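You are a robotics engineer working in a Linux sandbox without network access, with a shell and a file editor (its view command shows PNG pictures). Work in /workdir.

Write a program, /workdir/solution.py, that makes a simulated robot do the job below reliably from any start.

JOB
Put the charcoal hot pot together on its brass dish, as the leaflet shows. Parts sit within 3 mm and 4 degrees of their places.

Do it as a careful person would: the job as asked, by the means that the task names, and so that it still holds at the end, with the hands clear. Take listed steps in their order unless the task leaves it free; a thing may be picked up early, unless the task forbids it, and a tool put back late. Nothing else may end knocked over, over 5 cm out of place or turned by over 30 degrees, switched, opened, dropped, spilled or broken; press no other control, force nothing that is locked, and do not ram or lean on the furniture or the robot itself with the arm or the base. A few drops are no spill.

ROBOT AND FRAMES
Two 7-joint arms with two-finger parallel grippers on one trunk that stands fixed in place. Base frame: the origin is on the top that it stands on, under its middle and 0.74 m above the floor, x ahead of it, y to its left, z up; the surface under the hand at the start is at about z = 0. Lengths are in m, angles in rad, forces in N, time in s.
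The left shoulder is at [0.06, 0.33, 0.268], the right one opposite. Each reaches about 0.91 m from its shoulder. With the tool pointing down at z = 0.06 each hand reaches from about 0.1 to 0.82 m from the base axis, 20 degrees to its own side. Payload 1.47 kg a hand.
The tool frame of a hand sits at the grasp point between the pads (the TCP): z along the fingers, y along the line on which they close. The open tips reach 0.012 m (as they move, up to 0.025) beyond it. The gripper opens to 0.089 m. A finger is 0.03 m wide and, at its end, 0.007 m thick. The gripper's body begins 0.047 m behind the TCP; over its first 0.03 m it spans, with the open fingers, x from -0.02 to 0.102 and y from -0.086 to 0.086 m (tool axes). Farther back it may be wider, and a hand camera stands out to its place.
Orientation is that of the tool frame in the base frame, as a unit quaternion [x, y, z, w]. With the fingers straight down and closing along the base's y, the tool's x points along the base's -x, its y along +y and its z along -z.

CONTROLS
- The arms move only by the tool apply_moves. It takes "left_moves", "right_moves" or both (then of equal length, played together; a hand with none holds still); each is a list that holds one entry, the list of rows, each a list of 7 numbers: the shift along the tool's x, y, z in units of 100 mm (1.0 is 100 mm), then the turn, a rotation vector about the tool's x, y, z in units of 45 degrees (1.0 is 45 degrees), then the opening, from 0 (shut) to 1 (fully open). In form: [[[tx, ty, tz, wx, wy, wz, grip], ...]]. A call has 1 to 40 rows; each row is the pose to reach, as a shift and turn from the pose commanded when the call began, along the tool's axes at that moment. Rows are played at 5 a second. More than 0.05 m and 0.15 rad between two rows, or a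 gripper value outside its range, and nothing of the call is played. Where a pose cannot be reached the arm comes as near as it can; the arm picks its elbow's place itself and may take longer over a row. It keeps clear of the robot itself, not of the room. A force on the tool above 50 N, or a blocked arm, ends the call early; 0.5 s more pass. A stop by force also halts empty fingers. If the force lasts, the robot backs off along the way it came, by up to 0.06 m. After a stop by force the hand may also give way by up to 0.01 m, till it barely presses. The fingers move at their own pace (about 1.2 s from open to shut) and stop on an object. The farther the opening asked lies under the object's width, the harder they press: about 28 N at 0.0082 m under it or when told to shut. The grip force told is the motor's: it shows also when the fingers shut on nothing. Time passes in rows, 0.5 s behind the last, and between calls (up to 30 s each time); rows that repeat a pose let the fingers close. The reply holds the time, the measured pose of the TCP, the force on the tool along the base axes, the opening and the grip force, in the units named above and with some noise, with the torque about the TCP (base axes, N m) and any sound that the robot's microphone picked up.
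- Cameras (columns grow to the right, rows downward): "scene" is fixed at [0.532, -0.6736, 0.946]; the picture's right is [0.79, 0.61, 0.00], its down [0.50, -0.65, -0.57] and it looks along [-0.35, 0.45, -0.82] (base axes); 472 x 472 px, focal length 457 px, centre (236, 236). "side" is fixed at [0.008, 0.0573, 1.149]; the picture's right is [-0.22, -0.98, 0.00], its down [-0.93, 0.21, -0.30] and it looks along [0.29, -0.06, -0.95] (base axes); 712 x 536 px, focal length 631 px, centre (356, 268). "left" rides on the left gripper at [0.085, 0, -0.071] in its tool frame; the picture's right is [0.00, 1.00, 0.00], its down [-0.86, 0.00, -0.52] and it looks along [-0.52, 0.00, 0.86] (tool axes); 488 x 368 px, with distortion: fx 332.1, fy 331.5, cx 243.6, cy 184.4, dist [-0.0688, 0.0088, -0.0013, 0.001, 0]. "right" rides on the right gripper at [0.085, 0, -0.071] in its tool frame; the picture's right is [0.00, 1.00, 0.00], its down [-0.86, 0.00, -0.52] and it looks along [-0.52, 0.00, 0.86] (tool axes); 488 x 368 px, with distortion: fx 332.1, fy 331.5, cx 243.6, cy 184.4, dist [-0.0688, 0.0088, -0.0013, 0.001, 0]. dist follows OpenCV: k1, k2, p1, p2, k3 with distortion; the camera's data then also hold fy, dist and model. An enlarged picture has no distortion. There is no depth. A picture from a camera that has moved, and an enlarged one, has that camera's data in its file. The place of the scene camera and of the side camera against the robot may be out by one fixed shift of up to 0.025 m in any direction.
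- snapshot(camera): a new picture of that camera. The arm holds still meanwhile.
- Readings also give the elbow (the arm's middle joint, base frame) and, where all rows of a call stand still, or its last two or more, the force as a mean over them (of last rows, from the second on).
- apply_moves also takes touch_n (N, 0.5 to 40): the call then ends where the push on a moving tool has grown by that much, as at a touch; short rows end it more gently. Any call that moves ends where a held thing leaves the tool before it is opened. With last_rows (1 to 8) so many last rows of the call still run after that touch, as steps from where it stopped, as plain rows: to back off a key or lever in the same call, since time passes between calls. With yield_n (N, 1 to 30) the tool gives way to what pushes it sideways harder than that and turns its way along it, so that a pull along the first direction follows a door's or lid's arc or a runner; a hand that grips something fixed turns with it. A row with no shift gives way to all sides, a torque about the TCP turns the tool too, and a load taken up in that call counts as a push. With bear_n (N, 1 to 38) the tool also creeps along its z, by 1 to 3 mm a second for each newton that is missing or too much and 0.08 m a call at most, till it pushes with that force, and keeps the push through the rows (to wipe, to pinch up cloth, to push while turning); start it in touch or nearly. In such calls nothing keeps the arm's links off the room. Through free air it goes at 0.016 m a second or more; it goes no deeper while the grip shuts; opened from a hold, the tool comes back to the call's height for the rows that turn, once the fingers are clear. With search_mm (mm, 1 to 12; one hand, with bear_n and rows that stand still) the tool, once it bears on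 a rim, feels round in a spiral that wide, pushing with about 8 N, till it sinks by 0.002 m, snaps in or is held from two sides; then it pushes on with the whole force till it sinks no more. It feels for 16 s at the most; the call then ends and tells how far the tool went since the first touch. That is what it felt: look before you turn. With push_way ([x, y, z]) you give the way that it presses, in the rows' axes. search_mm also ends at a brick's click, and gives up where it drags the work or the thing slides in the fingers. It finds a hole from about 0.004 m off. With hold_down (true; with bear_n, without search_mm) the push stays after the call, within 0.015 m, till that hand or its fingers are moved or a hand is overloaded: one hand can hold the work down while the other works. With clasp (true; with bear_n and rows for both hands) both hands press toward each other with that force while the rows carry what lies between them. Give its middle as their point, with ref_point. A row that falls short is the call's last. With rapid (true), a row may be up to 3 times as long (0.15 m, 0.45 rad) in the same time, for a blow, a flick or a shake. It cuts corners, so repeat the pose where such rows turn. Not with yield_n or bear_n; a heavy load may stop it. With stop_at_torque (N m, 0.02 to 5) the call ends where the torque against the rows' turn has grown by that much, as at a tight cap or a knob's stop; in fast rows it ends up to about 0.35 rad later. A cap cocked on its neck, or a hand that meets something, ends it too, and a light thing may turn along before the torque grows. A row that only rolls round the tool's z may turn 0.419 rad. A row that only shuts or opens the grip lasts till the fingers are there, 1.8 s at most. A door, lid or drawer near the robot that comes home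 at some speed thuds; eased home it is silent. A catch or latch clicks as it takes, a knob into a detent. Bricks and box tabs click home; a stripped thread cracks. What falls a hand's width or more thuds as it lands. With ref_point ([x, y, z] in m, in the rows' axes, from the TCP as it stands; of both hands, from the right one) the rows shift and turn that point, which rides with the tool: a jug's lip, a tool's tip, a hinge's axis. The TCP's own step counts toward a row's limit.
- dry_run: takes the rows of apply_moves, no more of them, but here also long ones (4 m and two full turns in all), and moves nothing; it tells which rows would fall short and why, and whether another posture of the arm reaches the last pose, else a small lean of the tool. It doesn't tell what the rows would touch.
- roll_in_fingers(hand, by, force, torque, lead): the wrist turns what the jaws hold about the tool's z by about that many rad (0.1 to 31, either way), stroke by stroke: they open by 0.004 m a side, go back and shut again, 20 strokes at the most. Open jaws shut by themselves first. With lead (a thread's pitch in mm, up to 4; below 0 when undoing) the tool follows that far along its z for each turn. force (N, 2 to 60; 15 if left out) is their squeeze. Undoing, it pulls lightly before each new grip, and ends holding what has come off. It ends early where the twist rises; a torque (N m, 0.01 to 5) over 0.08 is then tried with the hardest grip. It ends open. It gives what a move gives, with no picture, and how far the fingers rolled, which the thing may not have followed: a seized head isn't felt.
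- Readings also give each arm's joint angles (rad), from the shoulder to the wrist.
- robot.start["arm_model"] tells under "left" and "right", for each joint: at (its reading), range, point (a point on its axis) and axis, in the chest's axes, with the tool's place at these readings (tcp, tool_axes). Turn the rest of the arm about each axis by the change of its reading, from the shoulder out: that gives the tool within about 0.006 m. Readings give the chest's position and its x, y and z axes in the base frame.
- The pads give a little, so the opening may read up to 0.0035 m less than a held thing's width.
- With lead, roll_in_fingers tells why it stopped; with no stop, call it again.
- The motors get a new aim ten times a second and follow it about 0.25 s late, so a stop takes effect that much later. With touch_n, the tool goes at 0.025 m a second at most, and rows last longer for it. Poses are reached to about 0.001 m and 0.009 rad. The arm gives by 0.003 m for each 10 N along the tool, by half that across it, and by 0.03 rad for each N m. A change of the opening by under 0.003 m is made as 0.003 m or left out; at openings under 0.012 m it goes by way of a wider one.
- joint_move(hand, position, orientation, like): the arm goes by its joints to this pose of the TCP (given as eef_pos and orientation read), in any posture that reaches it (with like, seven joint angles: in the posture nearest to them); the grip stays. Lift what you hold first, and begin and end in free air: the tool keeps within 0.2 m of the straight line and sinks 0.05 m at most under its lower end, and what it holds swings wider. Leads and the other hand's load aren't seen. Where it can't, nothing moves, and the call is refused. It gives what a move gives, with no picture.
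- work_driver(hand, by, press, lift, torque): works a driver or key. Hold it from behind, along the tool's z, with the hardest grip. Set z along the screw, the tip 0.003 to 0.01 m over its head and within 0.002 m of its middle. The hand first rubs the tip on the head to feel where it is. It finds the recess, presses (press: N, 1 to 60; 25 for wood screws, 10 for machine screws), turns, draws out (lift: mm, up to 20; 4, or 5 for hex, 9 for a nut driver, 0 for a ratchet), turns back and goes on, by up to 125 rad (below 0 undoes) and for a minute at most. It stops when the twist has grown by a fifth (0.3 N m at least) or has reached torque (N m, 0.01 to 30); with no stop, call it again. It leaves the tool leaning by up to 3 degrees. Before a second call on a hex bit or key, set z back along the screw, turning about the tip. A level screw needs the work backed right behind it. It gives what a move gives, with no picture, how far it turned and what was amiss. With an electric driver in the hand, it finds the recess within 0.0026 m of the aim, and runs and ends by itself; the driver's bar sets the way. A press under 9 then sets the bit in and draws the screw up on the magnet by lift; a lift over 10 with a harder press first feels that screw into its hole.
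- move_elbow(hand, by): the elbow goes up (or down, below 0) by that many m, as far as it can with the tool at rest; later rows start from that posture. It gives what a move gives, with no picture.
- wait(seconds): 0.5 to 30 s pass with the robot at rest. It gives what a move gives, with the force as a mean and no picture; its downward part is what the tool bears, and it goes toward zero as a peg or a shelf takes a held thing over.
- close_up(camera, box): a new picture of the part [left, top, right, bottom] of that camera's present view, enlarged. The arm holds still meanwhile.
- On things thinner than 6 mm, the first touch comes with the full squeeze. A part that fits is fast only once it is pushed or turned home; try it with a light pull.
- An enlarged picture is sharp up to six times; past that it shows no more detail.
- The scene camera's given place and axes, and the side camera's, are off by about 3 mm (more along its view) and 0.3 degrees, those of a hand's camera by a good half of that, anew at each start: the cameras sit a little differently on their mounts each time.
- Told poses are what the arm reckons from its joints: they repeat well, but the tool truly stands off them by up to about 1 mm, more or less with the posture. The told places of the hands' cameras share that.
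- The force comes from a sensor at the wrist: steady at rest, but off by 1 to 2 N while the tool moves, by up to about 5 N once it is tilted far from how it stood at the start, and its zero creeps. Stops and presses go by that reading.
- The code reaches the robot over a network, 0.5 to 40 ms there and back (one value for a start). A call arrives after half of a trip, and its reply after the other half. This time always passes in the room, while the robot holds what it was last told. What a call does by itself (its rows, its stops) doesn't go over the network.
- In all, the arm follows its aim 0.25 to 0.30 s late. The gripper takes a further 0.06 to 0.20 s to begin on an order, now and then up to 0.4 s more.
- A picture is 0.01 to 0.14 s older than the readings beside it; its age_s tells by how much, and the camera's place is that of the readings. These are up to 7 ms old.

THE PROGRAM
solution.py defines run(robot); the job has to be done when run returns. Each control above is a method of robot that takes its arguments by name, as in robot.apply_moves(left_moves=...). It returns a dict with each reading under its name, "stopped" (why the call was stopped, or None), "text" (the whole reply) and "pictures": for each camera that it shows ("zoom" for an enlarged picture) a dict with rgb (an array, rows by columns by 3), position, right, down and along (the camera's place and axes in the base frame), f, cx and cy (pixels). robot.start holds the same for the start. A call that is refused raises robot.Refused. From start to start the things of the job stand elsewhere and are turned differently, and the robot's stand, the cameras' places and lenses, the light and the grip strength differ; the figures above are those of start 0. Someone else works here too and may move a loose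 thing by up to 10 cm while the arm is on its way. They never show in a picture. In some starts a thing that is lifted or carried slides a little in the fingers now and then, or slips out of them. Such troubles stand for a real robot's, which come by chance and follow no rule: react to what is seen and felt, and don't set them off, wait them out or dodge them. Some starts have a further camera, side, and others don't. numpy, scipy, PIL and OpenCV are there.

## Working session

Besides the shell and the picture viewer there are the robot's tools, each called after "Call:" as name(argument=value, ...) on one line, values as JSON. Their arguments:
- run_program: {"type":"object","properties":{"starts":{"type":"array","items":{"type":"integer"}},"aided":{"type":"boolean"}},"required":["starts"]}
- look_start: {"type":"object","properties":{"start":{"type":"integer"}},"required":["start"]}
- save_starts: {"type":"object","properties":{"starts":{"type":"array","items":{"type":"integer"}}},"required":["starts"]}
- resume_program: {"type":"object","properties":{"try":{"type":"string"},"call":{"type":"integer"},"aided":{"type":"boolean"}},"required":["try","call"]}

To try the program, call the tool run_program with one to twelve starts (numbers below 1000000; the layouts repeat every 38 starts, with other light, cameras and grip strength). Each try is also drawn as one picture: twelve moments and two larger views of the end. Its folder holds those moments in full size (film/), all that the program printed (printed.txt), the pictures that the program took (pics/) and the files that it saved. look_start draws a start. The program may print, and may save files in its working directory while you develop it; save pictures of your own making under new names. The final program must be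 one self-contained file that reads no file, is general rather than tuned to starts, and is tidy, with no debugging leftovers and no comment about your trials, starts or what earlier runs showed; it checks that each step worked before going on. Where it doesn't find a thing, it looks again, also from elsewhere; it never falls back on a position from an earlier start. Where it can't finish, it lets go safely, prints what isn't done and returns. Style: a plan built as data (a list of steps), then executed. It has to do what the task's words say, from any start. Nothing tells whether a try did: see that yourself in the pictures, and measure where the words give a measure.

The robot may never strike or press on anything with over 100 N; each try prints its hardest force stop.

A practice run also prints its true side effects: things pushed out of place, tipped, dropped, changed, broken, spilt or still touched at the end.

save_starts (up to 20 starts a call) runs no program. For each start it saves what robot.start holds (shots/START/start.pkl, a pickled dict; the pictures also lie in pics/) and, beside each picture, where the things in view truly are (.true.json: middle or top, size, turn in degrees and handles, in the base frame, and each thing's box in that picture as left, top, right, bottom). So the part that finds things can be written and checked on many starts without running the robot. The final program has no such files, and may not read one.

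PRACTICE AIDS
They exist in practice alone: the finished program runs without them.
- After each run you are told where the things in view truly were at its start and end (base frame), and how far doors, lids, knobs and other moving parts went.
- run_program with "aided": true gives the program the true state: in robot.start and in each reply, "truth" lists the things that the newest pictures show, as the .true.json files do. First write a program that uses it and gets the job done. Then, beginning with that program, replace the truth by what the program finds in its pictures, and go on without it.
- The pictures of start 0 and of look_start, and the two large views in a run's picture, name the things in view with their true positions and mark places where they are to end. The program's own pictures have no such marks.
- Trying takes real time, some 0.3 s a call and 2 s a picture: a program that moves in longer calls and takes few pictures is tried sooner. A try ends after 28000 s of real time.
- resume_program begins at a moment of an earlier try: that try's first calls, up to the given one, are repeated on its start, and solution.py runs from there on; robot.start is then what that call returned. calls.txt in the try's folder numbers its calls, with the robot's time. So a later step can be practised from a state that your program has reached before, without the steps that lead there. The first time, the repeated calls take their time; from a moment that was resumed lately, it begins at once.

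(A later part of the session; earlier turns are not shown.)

```bash
cd /workdir/dev && wc -l s*.py && cat mk.sh rs.sh && cat s4_job.py
```

```text
  116 s0_head.py
  293 s1_shapes.py
    5 s2_stub.py
  359 s2_vision.py
  203 s3_arm.py
  695 s4_job.py
   79 s9_debug.py
    8 sf.py
   92 shapefit.py
   22 st.py
 1872 total
cd /workdir/dev; cat s0_head.py s1_shapes.py s2_vision.py s3_arm.py s4_job.py $@ > ../solution.py; python -c "import ast;ast.parse(open('/workdir/solution.py').read())"; wc -l ../solution.py
# rs.sh RUN CALL [extra.py]: build a solution that goes on from a saved state
cd /workdir/dev; python -c "
import sys;print('_resume(_p.loads(',repr(open('/workdir/runs/$1/state$2.pkl','rb').read()),'))')" > x_res.py; sh mk.sh s9_debug.py x_res.py $3
# ---------------------------------------------------------------- how the parts are handled

class Grip:
    """Where the pads pinch a part (mm, in its frame), with the tips `depth` beyond that point.

    The tool comes from above and closes along x, unless it is rolled about y (degrees);
    `spin` turns the whole grip about the part's axis.
    """

    def __init__(self, point, depth, width, opening, roll=0, spin=0):
        self.place = spun(spin * DEG) @ frame(np.array(point) * MM, (0, roll * DEG, 0)) @ spun(np.pi / 2)
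        self.depth, self.width, self.opening = depth * MM, width * MM, opening * MM

    def options(self, fold):
        """Tool poses in the part's frame, each with how far it is from the plain one."""
        centred = length(self.place[:2, 3]) == 0
        for spin, side, pitch, shallow in itertools.product(
                around(fold or 18), around(1 if centred else 2), np.arange(-90, 91, 15) * DEG, (0, 5 * MM)):
            back = frame((self.depth - shallow - tip_reach(self.width)) * UP)
            grasp = spun(spin) @ self.place @ pointing_down(0 * UP, side, pitch) @ back
            yield grasp, abs(pitch) + 80 * shallow


# seat: the height of the part's foot over the table; halts: the heights over the seat at which it
# is lined up with its base, and last the one at which it is let go (all in mm); grips: the one to
# fit it with, then those for when it has toppled.
Part = namedtuple("Part", "base seat halts grips")
PARTS = {
    PAN: Part(DISH, 5, (22, -0.3),
              [Grip((0, 0, 20), 7, 71, 89), Grip((0, 0, 6), 7, 71, 89, roll=180),
               Grip((26, 0, 13), 9, 26, 48, roll=90)]),
    STAND: Part(DISH, 5, (40, 18, -0.3),
                [Grip((47.3, 0, 56), 8, 6, 26), Grip((47.3, 0, 8), 8, 6, 26, roll=180),
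                 Grip((40, 0, 31), 9, 62, 84, roll=90)]),
    GRATE: Part(STAND, 45, (32, -0.3),
                [Grip((0, 0, 20), 9, 12, 36), Grip((35, 0, 3), 10, 6, 26, roll=90)]),
    BRIQUETTE: Part(STAND, 51, (34, -0.3),
                    [Grip((0, 0, 30), 10, 41, 64), Grip((0, 0, 26), 8, 47, 68, spin=30),
                     Grip((1, 0, 20), 9, 40, 62, roll=90)]),
    POT: Part(STAND, 57, (48, 20, -0.3),
              [Grip((0, 0, 107), 12, 61, 86), Grip((43, 0, 2), 7, 6, 26, roll=180)]),
    DIVIDER: Part(POT, 71, (118, 42, -0.3),
                  [Grip((0, 62, 35), 10, 3, 24), Grip((0, 62, 20), 10, 3, 24, roll=180)]),
    LID: Part(POT, 119, (70, 16, -0.3),
              [Grip((58, 0, 35), 7, 17.5, 32), Grip((78, 0, 5), 9, 10, 32, roll=101, spin=90)]),
    PIPE: Part(POT, 165, (22, 1.5),
               [Grip((0, 0, 37), 10, 52, 78), Grip((0, 0, 14), 8, 56, 80, roll=180),
                Grip((14, 0, 26), 9, 52, 74, roll=90)]),
    CAP: Part(PIPE, 210, (17, 1.5),
              [Grip((0, 0, 25), 8, 17.5, 40), Grip((0, 0, 6), 8, 54, 76, roll=180)])}
SEATS = {DISH: 0.0, **{shape: part.seat * MM for shape, part in PARTS.items()}}
EASIEST_FIRST = (POT, LID, STAND, GRATE, CAP, BRIQUETTE, PIPE, PAN, DIVIDER)
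UPRIGHT, TOPPLED = (0,), (22, 45, 68, 90, 115, 150, 180)  # tilts in degrees
UNSEEN = np.diag(np.array([1.5 * MM, 1.5 * MM, 0.7 * MM, 0.002, 0.002, 0.03]) ** 2)
LAST_KNOWN = np.diag(np.array([MM, MM, MM, 0.03, 0.03, 0.03]) ** 2)
BOARDS = 0.012  # the height of the boards that the parts lie on, and a little more
HEADROOM = 0.135  # an empty hand above this height clears any part, wherever it may lie
ELBOW_ROOM = 0.028  # the gap kept to the other arm, and by a watching hand to everything
APPROACH = 0.05  # how far a hand goes straight along its fingers to a part, and back from it
LEAN = 66 * DEG  # the most that a hand leans while it takes or puts a part
TRIES = 8


@lru_cache(maxsize=None)
def assembly(shapes):
    """The parts that have been put together, as one shape."""
    solids = [Moved(solid, frame(SEATS[shape] * UP)) for shape in shapes for solid in shape.solids]
    return Shape("hot pot", solids, fold=2 if POT in shapes else 0)


def drawn_back(tool):
    return tool @ frame(-APPROACH * UP)


def resting_poses(shape, grasp, spot):
    """Poses on a spot in which a part that is held like that stands as upright as the hand allows."""
    lean = swing(grasp[:3, 2], -UP)
    for tilt in {max(0.0, length(lean) - share * LEAN) for share in (0.1, 0.5, 0.75, 0.99)}:
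        pose = frame(turn=tilt * unit(lean)) @ frame(-shape.middle)
        pose = lifted(pose, -apply(pose, shape.cloud)[:, 2].min())
        yield from (frame(spot, turn * UP) @ pose for turn in around(12))


class Job:
    """What the robot knows of the table, and the actions that PLAN is made of."""

    def __init__(self, robot):
        self.arms = [Arm(robot, "left"), Arm(robot, "right")]
        self.site = np.eye(4)  # the pose of the dish, turned as the leaflet's parts are
        self.built = []
        self.loose = {}
        self.taken = None  # where the held part came from, and the opening it was held with
        self.wall = np.inf  # how far ahead the table ends
        self.search_turns = itertools.cycle([1.2, -1.2, 1.9, -0.6])
        self.tried = []  # grasps of the present part, so that another is chosen after a failure

    def seated(self, shape):
        return Body(shape, lifted(self.site, SEATS[shape]))

    def stack(self):
        return [self.seated(shape) for shape in self.built]

    def bodies(self, but=None):
        return [body for body in [*self.stack(), *self.loose.values()] if body.shape is not but]

    def off_axis(self, points):
        return length(points[..., :2] - self.site[:2, 3])

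    def arm_for(self, point):
        """The arm on whose side of the site a point lies; for the site itself, the nearer arm."""
        aside = point[1] - self.site[1, 3]
        return self.arms[int((aside if abs(aside) > 0.05 else point[1]) < 0)]

    def other(self, arm):
        return self.arms[int(arm is self.arms[0])]

    # ------------------------------------------------------------ getting about

    def in_the_open(self, arm, pose):
        """A pose, shifted out from under the pot's rim so that the hand can rise from it."""
        point = apply(pose, middle_of(arm.held) if arm.held else 0 * UP)
        if POT in self.built and 0.04 < self.off_axis(point) < 0.25 and point[2] < SEATS[LID]:
            column = np.vstack(arm.cloud(pose) + np.arange(0.01, 0.13, 0.005)[:, None, None] * UP)
            for shift in np.arange(0, 0.09, 0.01)[:, None] * heading(bearing(point - self.site[:3, 3])):
                if clearance(column + shift, [self.seated(POT), self.seated(LID)]) > 4 * MM:
                    return frame(shift) @ pose
        return pose

    def course(self, arm, goal):
        """Poses that take a hand, and what it holds, just over everything in its way to a goal."""
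        start, end = self.in_the_open(arm, arm.pose), self.in_the_open(arm, goal)
        poses = np.array([start] + arm.way(start, end, 0.025 if arm.held else 0.035))
        clouds, heights = np.array([arm.cloud(pose) for pose in poses]), poses[:, 2, 3]
        tops = np.maximum(skyline(clouds, self.bodies(), 0.03), BOARDS) + 0.022
        rises = (np.maximum(tops, 0 if arm.held else HEADROOM) - clouds[..., 2]).max(1)
        needed = heights + (rises if arm.held else np.maximum(rises, 0))
        needed = (needed - 2.5 * length(poses[:, None, :2, 3] - poses[:, :2, 3])).max(1)
        needed = np.minimum(np.maximum.accumulate(needed), np.maximum.accumulate(needed[::-1])[::-1])
        poses = [lifted(pose, rise) for pose, rise in zip(poses, needed - heights)]
        return [start, poses[0], *poses, poses[-1], end, goal]

    def make_way(self, arm, poses):
        """Get the other hand away from the poses that this one is going to."""
        other, swept = self.other(arm), np.vstack([arm.cloud(pose) for pose in poses])
        if clearance(swept, other.limbs()) < ELBOW_ROOM:
            self.park(other)
            if clearance(swept, other.limbs()) < ELBOW_ROOM / 3:
                raise OutOfReach(f"the {other.name} hand is in the way")

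    def travel(self, arm, goal):
        poses = self.course(arm, goal)
        self.make_way(arm, poses)
        arm.go(*poses, step=0.03 if arm.held else 0.04)
        if not arm.held:
            arm.raise_elbow()

    def overhead(self, arm, aside, pitch):
        """A pose high over the table, so far to the arm's side of the site."""
        return pointing_down((0.42, self.site[1, 3] + arm.side * aside, 0.34), 0, pitch)

    def park(self, arm):
        """Take a hand that holds nothing out to its own side, open and with its wrist at ease."""
        if arm.held:
            return
        pose = self.overhead(arm, 0.44, 0.3)
        with suppress(OutOfReach):
            if not arm.is_at(pose):
                arm.go(*self.course(arm, pose))
        if arm.is_twisted() or not arm.is_at(pose):
            with suppress(OutOfReach):
                arm.go(lifted(arm.pose, pose[2, 3] - arm.pose[2, 3]))
            arm.unwind(pose)
        arm.raise_elbow()
        arm.grip(FULL_OPENING)

    def overlooks(self, arm, pose, point):
        """Whether the camera would see a point from a tool pose, or have the hot pot in between."""
        ray = np.linspace(point, apply(pose, arm.mount[:3, 3]), 150)
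        return self.off_axis(point) < LID.radius or clearance(ray, self.stack()) > 3 * MM

    def has_room(self, arm, pose):
        points = arm.cloud(pose, FULL_OPENING)
        return (points[:, 2].min() > HEADROOM and points[:, 0].max() < self.wall - ELBOW_ROOM
                and clearance(points, self.bodies() + self.other(arm).limbs()) > ELBOW_ROOM)

    def aim(self, arm, target, *sight):
        """Take a hand's camera to a viewpoint that has room for it and a free line of sight."""
        poses = arm.viewpoints(target, *sight)
        for parked in ([arm] if arm.is_twisted() else [], self.arms if poses else []):
            for hand in parked:
                self.park(hand)
            free = (pose for pose in poses if self.has_room(arm, pose) and self.overlooks(arm, pose, target))
            for pose in itertools.islice(free, 0, 40, 4):
                if not is_near(arm.pose, pose, 0.02, 8 * DEG):
                    if not arm.can_follow(self.course(arm, pose)[1::3] + [pose]):
                        continue
                    self.travel(arm, pose)
                arm.grip(FULL_OPENING)
                return
        raise OutOfReach(f"the {arm.name} hand has no place to look from")

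    def stand_by(self, arm):
        """Take a hand to its own side, from where it watches the top of the hot pot."""
        top = max(SEATS[shape] + shape.height for shape in self.built)
        self.aim(arm, apply(self.site, 0.8 * top * UP), arm.side * 75 * DEG, 58 * DEG, 0.4)

    # ------------------------------------------------------------ finding things

    def scan(self, pitch=0.3, near=0.04, far=0.62, wide=0.62):
        """Sweep both cameras over the table on either side of the site."""
        views = []
        for arm in self.arms:
            self.park(self.other(arm))
            for aside in (0.1, 0.27, 0.44):
                with suppress(OutOfReach):
                    self.travel(arm, self.overhead(arm, aside, pitch))
                views.append(arm.look())
        return Sweep(views, (near, self.site[1, 3] - wide), (far, self.site[1, 3] + wide))

    def pictures(self, arm, sights, points):
        """Pictures from those of the viewpoints that the hand can get to."""
        if self.built:
            self.stand_by(self.other(arm))
        views = []
        for sight in sights:
            with suppress(OutOfReach):
                self.aim(arm, *sight)
                views.append(arm.look(points))
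        return views

    def look_at(self, arm, point, distance, points=None, turn=0.0):
        """Two pictures of a place, taken side by side."""
        out = point - arm.shoulder
        slant = np.interp(length(out[:2]), (0.15, 0.45), (0.6, 0.2)) + 0.2 * abs(turn)
        sights = [(point, bearing(out) + turn, slant, distance, aside * distance) for aside in (-0.25, 0.25)]
        return self.pictures(arm, sights, points)

    def look_round(self, arm, body):
        """Pictures of a body from three sides."""
        middle = middle_of(body)
        sights = [(middle, bearing(middle - arm.shoulder) + arm.side * turn, 0.6, 0.3) for turn in (-1.9, 0, 1.9)]
        return self.pictures(arm, sights, cloud_of(body))

    def inspect(self, guesses, others):
        """Look closely at a place; gives the one of the guesses that is borne out, if any."""
        middle = middle_of(guesses[0])
        views = self.look_at(self.arm_for(middle), middle, 0.25 + 0.7 * guesses[0].shape.height,
                             middle + 1.2 * (cloud_of(guesses[0]) - middle))
        fits = ranked(best_fit(guess, views, others) for guess in guesses)
        fits.append(best_fit(turned_over(fits[0][1]), views, others))
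        _, body = ranked((score + 0.03 * body.pose[2, 2], body) for score, body in fits)[0]
        score, body = best_of([body, best_turn(body, views, others)], views, others)
        return body if score >= CONVINCING and showing(body, views, others) else None

    def confirm(self, found, others):
        """Inspect the likeliest places of a search until one is borne out."""
        guesses = [body for _, body in ranked((score - 0.15 * (tilt_of(body.pose) > 0.5), body)
                                              for score, body in found if score > 0.25)]
        for _ in range(3):
            here = [length(middle_of(body) - middle_of(guesses[0])) < 0.03 for body in guesses]
            body = self.inspect(list(itertools.compress(guesses, here))[:4], others) if guesses else None
            if body:
                return body
            guesses = [body for body, near in zip(guesses, here) if not near]
        return None

    def sweeps(self, point):
        """Ever wider searches: twice about a point, over the table's middle, its back and its front."""
        if point is not None:
            arm, point = self.arm_for(point), point * (1, 1, 0.5)
            for turn in (0, next(self.search_turns)):
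                views = self.look_at(arm, point, 0.38, turn=arm.side * turn)
                yield Sweep(views, point[:2] - 0.18, point[:2] + 0.18)
        yield self.scan()
        yield self.scan(0.85, 0.4, 0.8, 0.75)
< truncated lines 292-403 >
...its base does not show.
        """
        base, others = PARTS[body.shape].base, self.bodies(but=body.shape)
        firmness, pull, sites = np.zeros((6, 6)), np.zeros(6), []
        for view in views:
            score, seen = best_fit(body, [view], others)
            if score < CONVINCING:
                firmness += inverse(LAST_KNOWN)
                continue
            step, spread = step_between(body, seen), doubt(seen, view, others, FREE)
            site = self.sight(view, seen)
            if site is None:
                spread += UNSEEN
            else:
                sites.append(site)
                blockers = [seen, *self.bodies(but=base)]
                below = fit(Body(base, lifted(site, SEATS[base])), [view], blockers, 1.5 * MM, SNUG)
                step -= step_between(self.seated(base), below)
                spread += doubt(below, view, blockers, SNUG)
            firmness += inverse(spread)
            pull += inverse(spread) @ step
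        if not pull.any() or not sites and any(arm.held for arm in self.arms):
            return None
        on_site = inverse(self.site) @ nudged(body, np.linalg.solve(firmness, pull)).pose
        self.site = (sites + [self.site])[0]
        return Body(body.shape, self.site @ on_site)

    # ------------------------------------------------------------ handling things

    def crowding(self, arm, tool, opening, bodies):
        """How tight the hand's way to a pose is: 0 with room to spare, infinite in collision."""
        points = arm.cloud(tool, opening)
        points = np.vstack([points - share * APPROACH * tool[:3, 2] for share in (0, 0.5, 1)])
        room = min(clearance(points, bodies, 0.02), self.wall - points[:, 0].max())
        height = points[:, 2].min()
        if room < MM or height < 4 * MM:
            return np.inf
        return (1 - room / 0.02) ** 2 + 100 * max(0, BOARDS - height)

    def choose_grasp(self, arm, body, grips, goals):
        """The easiest grip, grasp and goal pose for a body; `goals` lists the poses for a grasp."""
        others, options = self.bodies(but=body.shape), []
        for grip in grips:
            for grasp, oddness in grip.options(body.shape.fold):
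                tool = body.pose @ grasp
                lean = tilt_of(tool @ FLIP)
                cost = arm.strain(tool) + 0.8 * oddness + 0.6 * lean + 0.3 * sum(
                    length(turn_of(inverse(tool) @ earlier)) < 0.5 for earlier in self.tried)
                if lean < LEAN and cost < np.inf:
                    options.append((cost, grip, grasp))
        choices = []
        for cost, grip, grasp in sorted(options, key=lambda option: option[0]):
            if len(choices) >= 12 and cost > -choices[11][0]:
                break
            tool = body.pose @ grasp
            if clearance(cloud_of(body), arm.limbs(tool, grip.opening), MM) < 0.3 * MM:
                continue
            cost += self.crowding(arm, tool, grip.opening, others)
            if cost < np.inf:
                cost += not self.overlooks(arm, drawn_back(tool), middle_of(body))
                ends = ranked((-arm.strain(goal @ grasp) - 6 * tilt_of(goal), goal)
                              for goal in goals(grasp) if tilt_of(goal @ grasp @ FLIP) < LEAN)
                for ease, goal in ends[:6]:
                    ease -= cost + self.crowding(arm, goal @ grasp, grip.width + 7 * MM, others)
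                    choices = ranked(choices + [(ease, grip, grasp, goal)]) if ease > -np.inf else choices
        for _, grip, grasp, goal in choices[:24]:
            tool = body.pose @ grasp
            if arm.can_follow([drawn_back(tool), tool, lifted(tool, 0.06),
                               lifted(goal @ grasp, 0.06), goal @ grasp]):
                return grip, grasp, goal
            self.tried.append(tool)
        return None

    def pick(self, body, grips, goals):
        """Take a part up; gives the arm that holds it and the goal pose that suits its grasp."""
        shape, others, nearer = body.shape, self.bodies(but=body.shape), self.arm_for(middle_of(body))
        for arm, step_aside in itertools.product((nearer, self.other(nearer)), (self.stand_by, self.park)):
            step_aside(self.other(arm))
            choice = self.choose_grasp(arm, body, grips, goals)
            if choice:
                break
        else:
            raise NoGrasp(f"neither hand has a way to take the {shape.name} as it lies")
        grip, grasp, goal = choice
        self.tried.append(body.pose @ grasp)
        self.make_way(arm, [body.pose @ grasp])
        arm.grip(grip.opening)
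        self.travel(arm, drawn_back(body.pose @ grasp))
        score, body = best_fit(body, [arm.look(cloud_of(body))], others, LEVEL)
        if score < CONVINCING:
            raise Trouble(f"the {shape.name} has moved")
        arm.feel(body.pose @ grasp, 6, 5 * MM)
        if length((inverse(arm.pose) @ body.pose @ grasp)[:3, 3]) > 5 * MM:
            raise Trouble(f"the fingers met something on their way to the {shape.name}")
        arm.grip(0)
        if abs(arm.opening - grip.width) > min(5 * MM, 0.7 * grip.width):
            raise Trouble(f"the fingers missed the {shape.name}")
        arm.note_load(body)
        self.taken = body.pose, arm.opening
        del self.loose[shape]
        arm.go(lifted(arm.pose, 0.025), step=0.01)
        score, body = best_fit(arm.load(), [arm.look(cloud_of(arm.load()))], others)
        if score >= CONVINCING:
            arm.note_load(body)
        return arm, goal

    def over_seat(self, body, height):
        """The pose above a part's seat that is nearest to how the part is turned."""
        turn, fold = yaw_of(body.pose) - yaw_of(self.site), body.shape.fold
        if fold:
            turn -= wrap(turn, 2 * np.pi / fold)
        return lifted(self.site, SEATS[body.shape] + height) @ spun(turn)

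    def sits(self, body, shift=2.5 * MM, turn=3 * DEG):
        return is_near(self.over_seat(body, 0), body.pose, shift, turn)

    def still_holds(self, arm):
        width = self.taken[1]
        return abs(arm.opening - width) < min(8 * MM, 0.6 * width)

    def line_up(self, arm, height):
        """Bring the held part level and square over its seat, with the other hand watching."""
        self.stand_by(self.other(arm))
        for _ in range(4):
            if not self.still_holds(arm):
                raise Trouble(f"the {arm.held.shape.name} has slipped from the fingers")
            side, own = (self.close_look(hand, arm.load()) for hand in (self.other(arm), arm))
            side.fingers += arm.limbs()
            body = self.relate(arm.load(), [side, own])
            if not body:
                raise Trouble(f"the {arm.held.shape.name} is not over its seat")
            arm.note_load(body)
            arm.go(arm.placing(self.over_seat(body, height)), step=0.01)
            if length(cloud_of(body) - cloud_of(arm.load())).max() < 4 * MM:
                return
        raise Trouble(f"the {body.shape.name} does not keep still in the fingers")

    def insert(self, arm, seat):
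        """Carry the held part over its seat and lower it, from halt to halt, until it rests there."""
        shape = arm.held.shape
        halts = np.array(PARTS[shape].halts) * MM
        self.travel(arm, arm.placing(lifted(seat, halts[0])))
        for halt, below in zip(halts, halts[1:]):
            for _ in range(4):
                self.line_up(arm, halt)
                start, goal = arm.pose, arm.placing(self.over_seat(arm.load(), below))
                arm.feel(goal, 4, 2 * MM if below == halts[-1] else 5 * MM)
                if arm.pose[2, 3] - goal[2, 3] < 2.7 * MM:
                    break
                arm.go(start, step=0.01)
            else:
                raise Trouble(f"the {shape.name} does not go down")

    def let_go(self, arm):
        """Open the fingers a little and draw the hand back."""
        if arm.held:
            self.loose[arm.held.shape], arm.held = arm.load(), None
        if arm.asked_opening == 0:
            arm.grip(max(arm.opening + 7 * MM, 14 * MM))
        with suppress(OutOfReach):
            arm.feel(drawn_back(arm.pose), 8, 5 * MM)

    def free_spot(self, arm, shape):
        """A bare, even place on the arm's side of the dish where a part can be stood."""
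        middle = self.site[:3, 3] + (-0.04, 0.27 * arm.side, 0)
        sweep = Sweep(self.look_at(arm, middle, 0.38), middle[:2] - 0.12, middle[:2] + 0.12)
        disc = np.vstack([ring(r, 5 * MM)[:, :3] for r in np.arange(0.005, shape.radius + 0.02, 0.004)])
        clutter = sum(np.hypot(*sweep.under(point)[:2]) for point in disc) / len(disc)
        taken = np.vstack([cloud_of(body)[::3, :2] for body in self.bodies(but=shape) + [self.seated(POT)]])
        spots = []
        for row, column in itertools.product(range(0, len(clutter), 3), repeat=2):
            spot = middle + (column * sweep.CELL - 0.12, row * sweep.CELL - 0.12, 0)
            room = length(taken - spot[:2]).min() - shape.radius
            strain = arm.strain(pointing_down(spot + 0.05 * UP, bearing(spot - arm.shoulder)))
            spots.append((20 * min(room, 0.06) - 10 * clutter[row, column] - strain, spot))
        return ranked(spots)[0][1]

    def set_down(self, arm, pose):
        """Stand the held part at a pose on the table or a board."""
        goal = arm.placing(pose)
        self.make_way(arm, [goal])
        self.travel(arm, lifted(goal, 0.03))
        arm.feel(lifted(goal, -0.015), 6, 3 * MM)
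        self.let_go(arm)

    def set_aside(self, shape):
        """Take a part to a free spot, and leave it there as upright as one grasp allows."""
        spot = self.free_spot(self.arm_for(middle_of(self.loose[shape])), shape)
        self.set_down(*self.pick(self.locate(shape), PARTS[shape].grips,
                                 lambda grasp: resting_poses(shape, grasp, spot)))

    def make_room(self):
        """Stand parts further off if they lie where the hot pot will be."""
        for shape in list(PARTS)[1:]:
            if self.off_axis(cloud_of(self.loose[shape])).min() < (0.1 if SEATS[shape] > SEATS[POT] else 0.06):
                self.set_aside(shape)

    def fit_part(self, shape):
        """Fetch a part, put it on its seat and check from both sides that it sits there."""
        self.check_site()
        body = self.locate(shape)
        if self.tried and self.built[-1] is not DISH and self.off_axis(cloud_of(body)).min() > LID.radius:
            self.review(self.built[-1], self.side_views())
        if not self.sits(body, 1.5 * MM, 2 * DEG):
            seats = [self.seated(shape).pose @ spun(turn) for turn in around(shape.fold or 12)]
            try:
                arm, seat = self.pick(body, PARTS[shape].grips[:1], lambda grasp: seats)
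            except NoGrasp:
                self.set_aside(shape)
                raise
            self.insert(arm, seat)
            self.let_go(arm)
        views = self.side_views(self.loose[shape])
        body = self.relate(self.loose[shape], views)
        if not (body and self.sits(body)):
            raise Trouble(f"the {shape.name} does not sit in its place")
        del self.loose[shape]
        self.built.append(shape)
        self.tried.clear()
        if LID in self.built[:-1]:
            self.review(LID, views)

    def review(self, shape, views):
        """Check that a fitted part has not been jolted off its seat; if it has, go back to it."""
        body = self.relate(self.seated(shape), views)
        if body and self.sits(body, 2.8 * MM, 3.7 * DEG):
            return
        while shape in self.built:
            top = self.built.pop()
            self.loose[top] = self.seated(top)
            if top is not shape:
                self.set_aside(top)
        raise Trouble(f"the {shape.name} has left its seat")

    def build_up_to(self, shape):
        """Fit a part, after any earlier one that had to come off again."""
        while shape not in self.built:
            self.fit_part(next(part for part in PARTS if part not in self.built))

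    def clear_hands(self):
        """Put back what a hand still holds, and take both hands out to their sides."""
        for arm in self.arms:
            if arm.held:
                arm.grip(0)
                if self.still_holds(arm):
                    self.set_down(arm, self.taken[0])
                    continue
                body = arm.load()
                floor = SEATS[body.shape] if self.off_axis(body.pose[:3, 3]) < 0.015 else BOARDS
                arm.note_load(Body(body.shape, lifted(body.pose, floor - body.pose[2, 3])))
            if arm.asked_opening < FULL_OPENING:
                self.let_go(arm)
        for arm in sorted(self.arms, key=lambda arm: -arm.side * (arm.pose[1, 3] - self.site[1, 3])):
            self.park(arm)

    def give_up(self):
        """Leave nothing in the hands: what cannot be put back is lowered onto what is under it."""
        for _ in range(2):
            with suppress(Trouble):
                self.clear_hands()
            for arm in [arm for arm in self.arms if arm.held]:
                with suppress(Trouble):
                    arm.feel(lifted(arm.pose, -cloud_of(arm.load())[:, 2].min()), 6, 3 * MM)
                    self.let_go(arm)


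# ---------------------------------------------------------------- the plan

Step = namedtuple("Step", "title action arguments", defaults=[()])
PLAN = [
    Step("find the brass dish", Job.find_site),
    Step("calibrate the hand cameras", Job.calibrate),
    Step("find the parts", Job.survey),
    Step("make room round the dish", Job.make_room),
    Step("fit the ash pan", Job.build_up_to, [PAN]),
    Step("fit the fire stand", Job.build_up_to, [STAND]),
    Step("find the fire stand's window", Job.find_window),
    Step("fit the iron grate", Job.build_up_to, [GRATE]),
    Step("fit the charcoal briquette", Job.build_up_to, [BRIQUETTE]),
    Step("fit the copper pot", Job.build_up_to, [POT]),
    Step("fit the broth divider", Job.build_up_to, [DIVIDER]),
    Step("fit the ring lid", Job.build_up_to, [LID]),
    Step("fit the chimney pipe", Job.build_up_to, [PIPE]),
    Step("fit the damper cap", Job.build_up_to, [CAP]),
    Step("take the hands clear", Job.clear_hands)]


def carry_out(job, step):
    """Do one step, and again with clear hands after trouble; tells whether it got done."""
    job.tried.clear()
    for attempt in range(TRIES):
        try:
            if attempt:
                job.clear_hands()
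            step.action(job, *step.arguments)
            return True
        except Trouble as trouble:
            print(f"{step.title}: {trouble}")
    return False


def run(robot):
    job = Job(robot)
    for number, step in enumerate(PLAN):
        if not carry_out(job, step):
            job.give_up()
            print("Not done:", "; ".join(left.title for left in PLAN[number:]))
            return
    print("The hot pot is put together.")
```

```bash
cd /workdir/dev && sed -n 268,395p s4_job.py
```

```text
        """Ever wider searches: twice about a point, over the table's middle, its back and its front."""
        if point is not None:
            arm, point = self.arm_for(point), point * (1, 1, 0.5)
            for turn in (0, next(self.search_turns)):
                views = self.look_at(arm, point, 0.38, turn=arm.side * turn)
                yield Sweep(views, point[:2] - 0.18, point[:2] + 0.18)
        yield self.scan()
        yield self.scan(0.85, 0.4, 0.8, 0.75)
        yield self.scan(0.0, -0.1, 0.45, 0.75)

    def locate(self, shape):
        """The pose of a loose part: where it was last seen, or else wherever it has got to."""
        last, others = self.loose.get(shape), self.bodies(but=shape)
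        body = last and self.inspect([last], others)
        for count, sweep in enumerate(() if body else self.sweeps(last and middle_of(last))):
            on_table = count != 1  # the second search also looks on top of things
            for other in others if on_table else ():
                sweep.erase(other)
            floors = (5 * MM,) if on_table else np.arange(5 * MM, SEATS[shape] + 0.04, 0.02)
            body = self.confirm(sweep.find(shape, others, UPRIGHT, floors)
                                + sweep.find(shape, others, TOPPLED, floors), others)
            if body:
                break
        if not body:
            raise Trouble(f"the {shape.name} is nowhere to be seen")
        if shape is BRIQUETTE and body.pose[2, 2] < 0:
            body = turned_over(body)
        self.loose[shape] = body
        return body

    def find_site(self):
        """Search for the dish, with whatever stands on it."""
        whole, others = assembly(tuple(self.built) or (DISH,)), list(self.loose.values())
        for sweep in self.sweeps(apply(self.site, whole.middle) if self.built else None):
            body = self.confirm(sweep.find(whole, [], UPRIGHT, (0.0,)), others)
            if body:
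                turn = wrap(yaw_of(body.pose) - yaw_of(self.site), np.pi) if whole.fold else 0.0
                self.site = frame(body.pose[:3, 3] * (1, 1, 0), (yaw_of(self.site) + turn) * UP)
                self.built = self.built or [DISH]
                if STAND in self.built and not whole.fold:
                    self.find_window()
                return
        raise Trouble("the brass dish is nowhere to be seen")

    def find_window(self):
        """Turn the site as the fire stand is turned: the leaflet lines the other parts up with it."""
        stand = self.seated(STAND)
        views = self.look_round(self.arm_for(middle_of(stand)), stand) + self.side_views()
        self.site = frame(self.site[:3, 3], (window_bearing(stand, views) + np.pi / 2) * UP)

    def calibrate(self):
        """Find how far each camera sits off its told place: all its views must show one dish."""
        for arm in self.arms:
            views = self.look_round(arm, self.seated(DISH))
            matrix, places = 0.1 * np.eye(3, 5), np.zeros(3)
            for view in views:
                score, dish = best_fit(self.seated(DISH), [view])
                if score >= CONVINCING:
                    matrix = np.vstack([matrix, np.c_[-view.camera[:3, :3], np.eye(3, 2)]])
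                    places = np.r_[places, middle_of(dish) - DISH.middle]
            solution = np.linalg.lstsq(matrix, places, rcond=None)[0]
            if len(places) < 9 or np.abs(matrix @ solution - places).max() > 3 * MM:
                self.find_site()
                raise Trouble("the views of the dish do not agree")
            arm.camera_error += solution[:3]
            self.site[:2, 3] = solution[3:]

    def survey(self):
        """Note roughly where the leaflet stands and where each loose part lies."""
        sweep = self.scan(0.3)
        behind_dish = self.site[:3, 3] + np.mgrid[0.08:0.34:0.02, -0.2:0.21:0.02, 0:1].reshape(3, -1).T
        score, leaflet = find_leaflet(sweep.views, behind_dish)
        if score >= CONVINCING:
            self.loose[LEAFLET], self.wall = leaflet, cloud_of(leaflet)[:, 0].max() + 0.01
        for body in self.bodies():
            sweep.erase(body)
        for shape in EASIEST_FIRST:
            found = [] if shape in self.loose else sweep.find(shape, self.bodies(), UPRIGHT)
            if found and found[0][0] > 0.5:
                self.loose[shape] = found[0][1]
                sweep.erase(self.loose[shape])
        for shape in [shape for shape in EASIEST_FIRST if shape not in self.loose]:
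            others = self.bodies()
            found = sweep.find(shape, others, UPRIGHT) + sweep.find(shape, others, TOPPLED)
            self.loose[shape] = self.confirm(found, others) or self.locate(shape)

    def sight(self, view, body=None):
        """The site as a view shows it, going by a wide part other than the body; None if it is not there."""
        for shape in (LID, POT, DISH):
            if shape in self.built and not (body and SEATS[body.shape] <= SEATS[shape]):
                blockers = self.bodies(but=shape) + ([body] if body else [])
                score, seen = best_fit(self.seated(shape), [view], blockers, LEVEL)
                if score >= CONVINCING:
                    return frame(seen.pose[:3, 3] * (1, 1, 0), yaw_of(seen.pose) * UP)
        return None

    def close_look(self, arm, *bodies):
        """A picture of the hot pot and of the bodies over it."""
        return arm.look(np.vstack([cloud_of(body) for body in [*self.stack(), *bodies]]))

    def side_views(self, *bodies):
        """Pictures of the hot pot from the left and from the right."""
        for arm in self.arms:
            self.stand_by(arm)
        return [self.close_look(arm, *bodies) for arm in self.arms]

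    def check_site(self):
        """Make sure that the dish is where it was."""
        for arm in self.arms:
            self.stand_by(arm)
            site = self.sight(self.close_look(arm))
            if site is not None:
                self.site = site
                return
        self.find_site()

    def relate(self, body, views):
        """Where a part is, measured in each view against its base so that camera errors cancel.

        Gives None if the part does not show there, or if it is held and its base does not show.
        """
        base, others = PARTS[body.shape].base, self.bodies(but=body.shape)
        firmness, pull, sites = np.zeros((6, 6)), np.zeros(6), []
        for view in views:
            score, seen = best_fit(body, [view], others)
            if score < CONVINCING:
                firmness += inverse(LAST_KNOWN)
                continue
```

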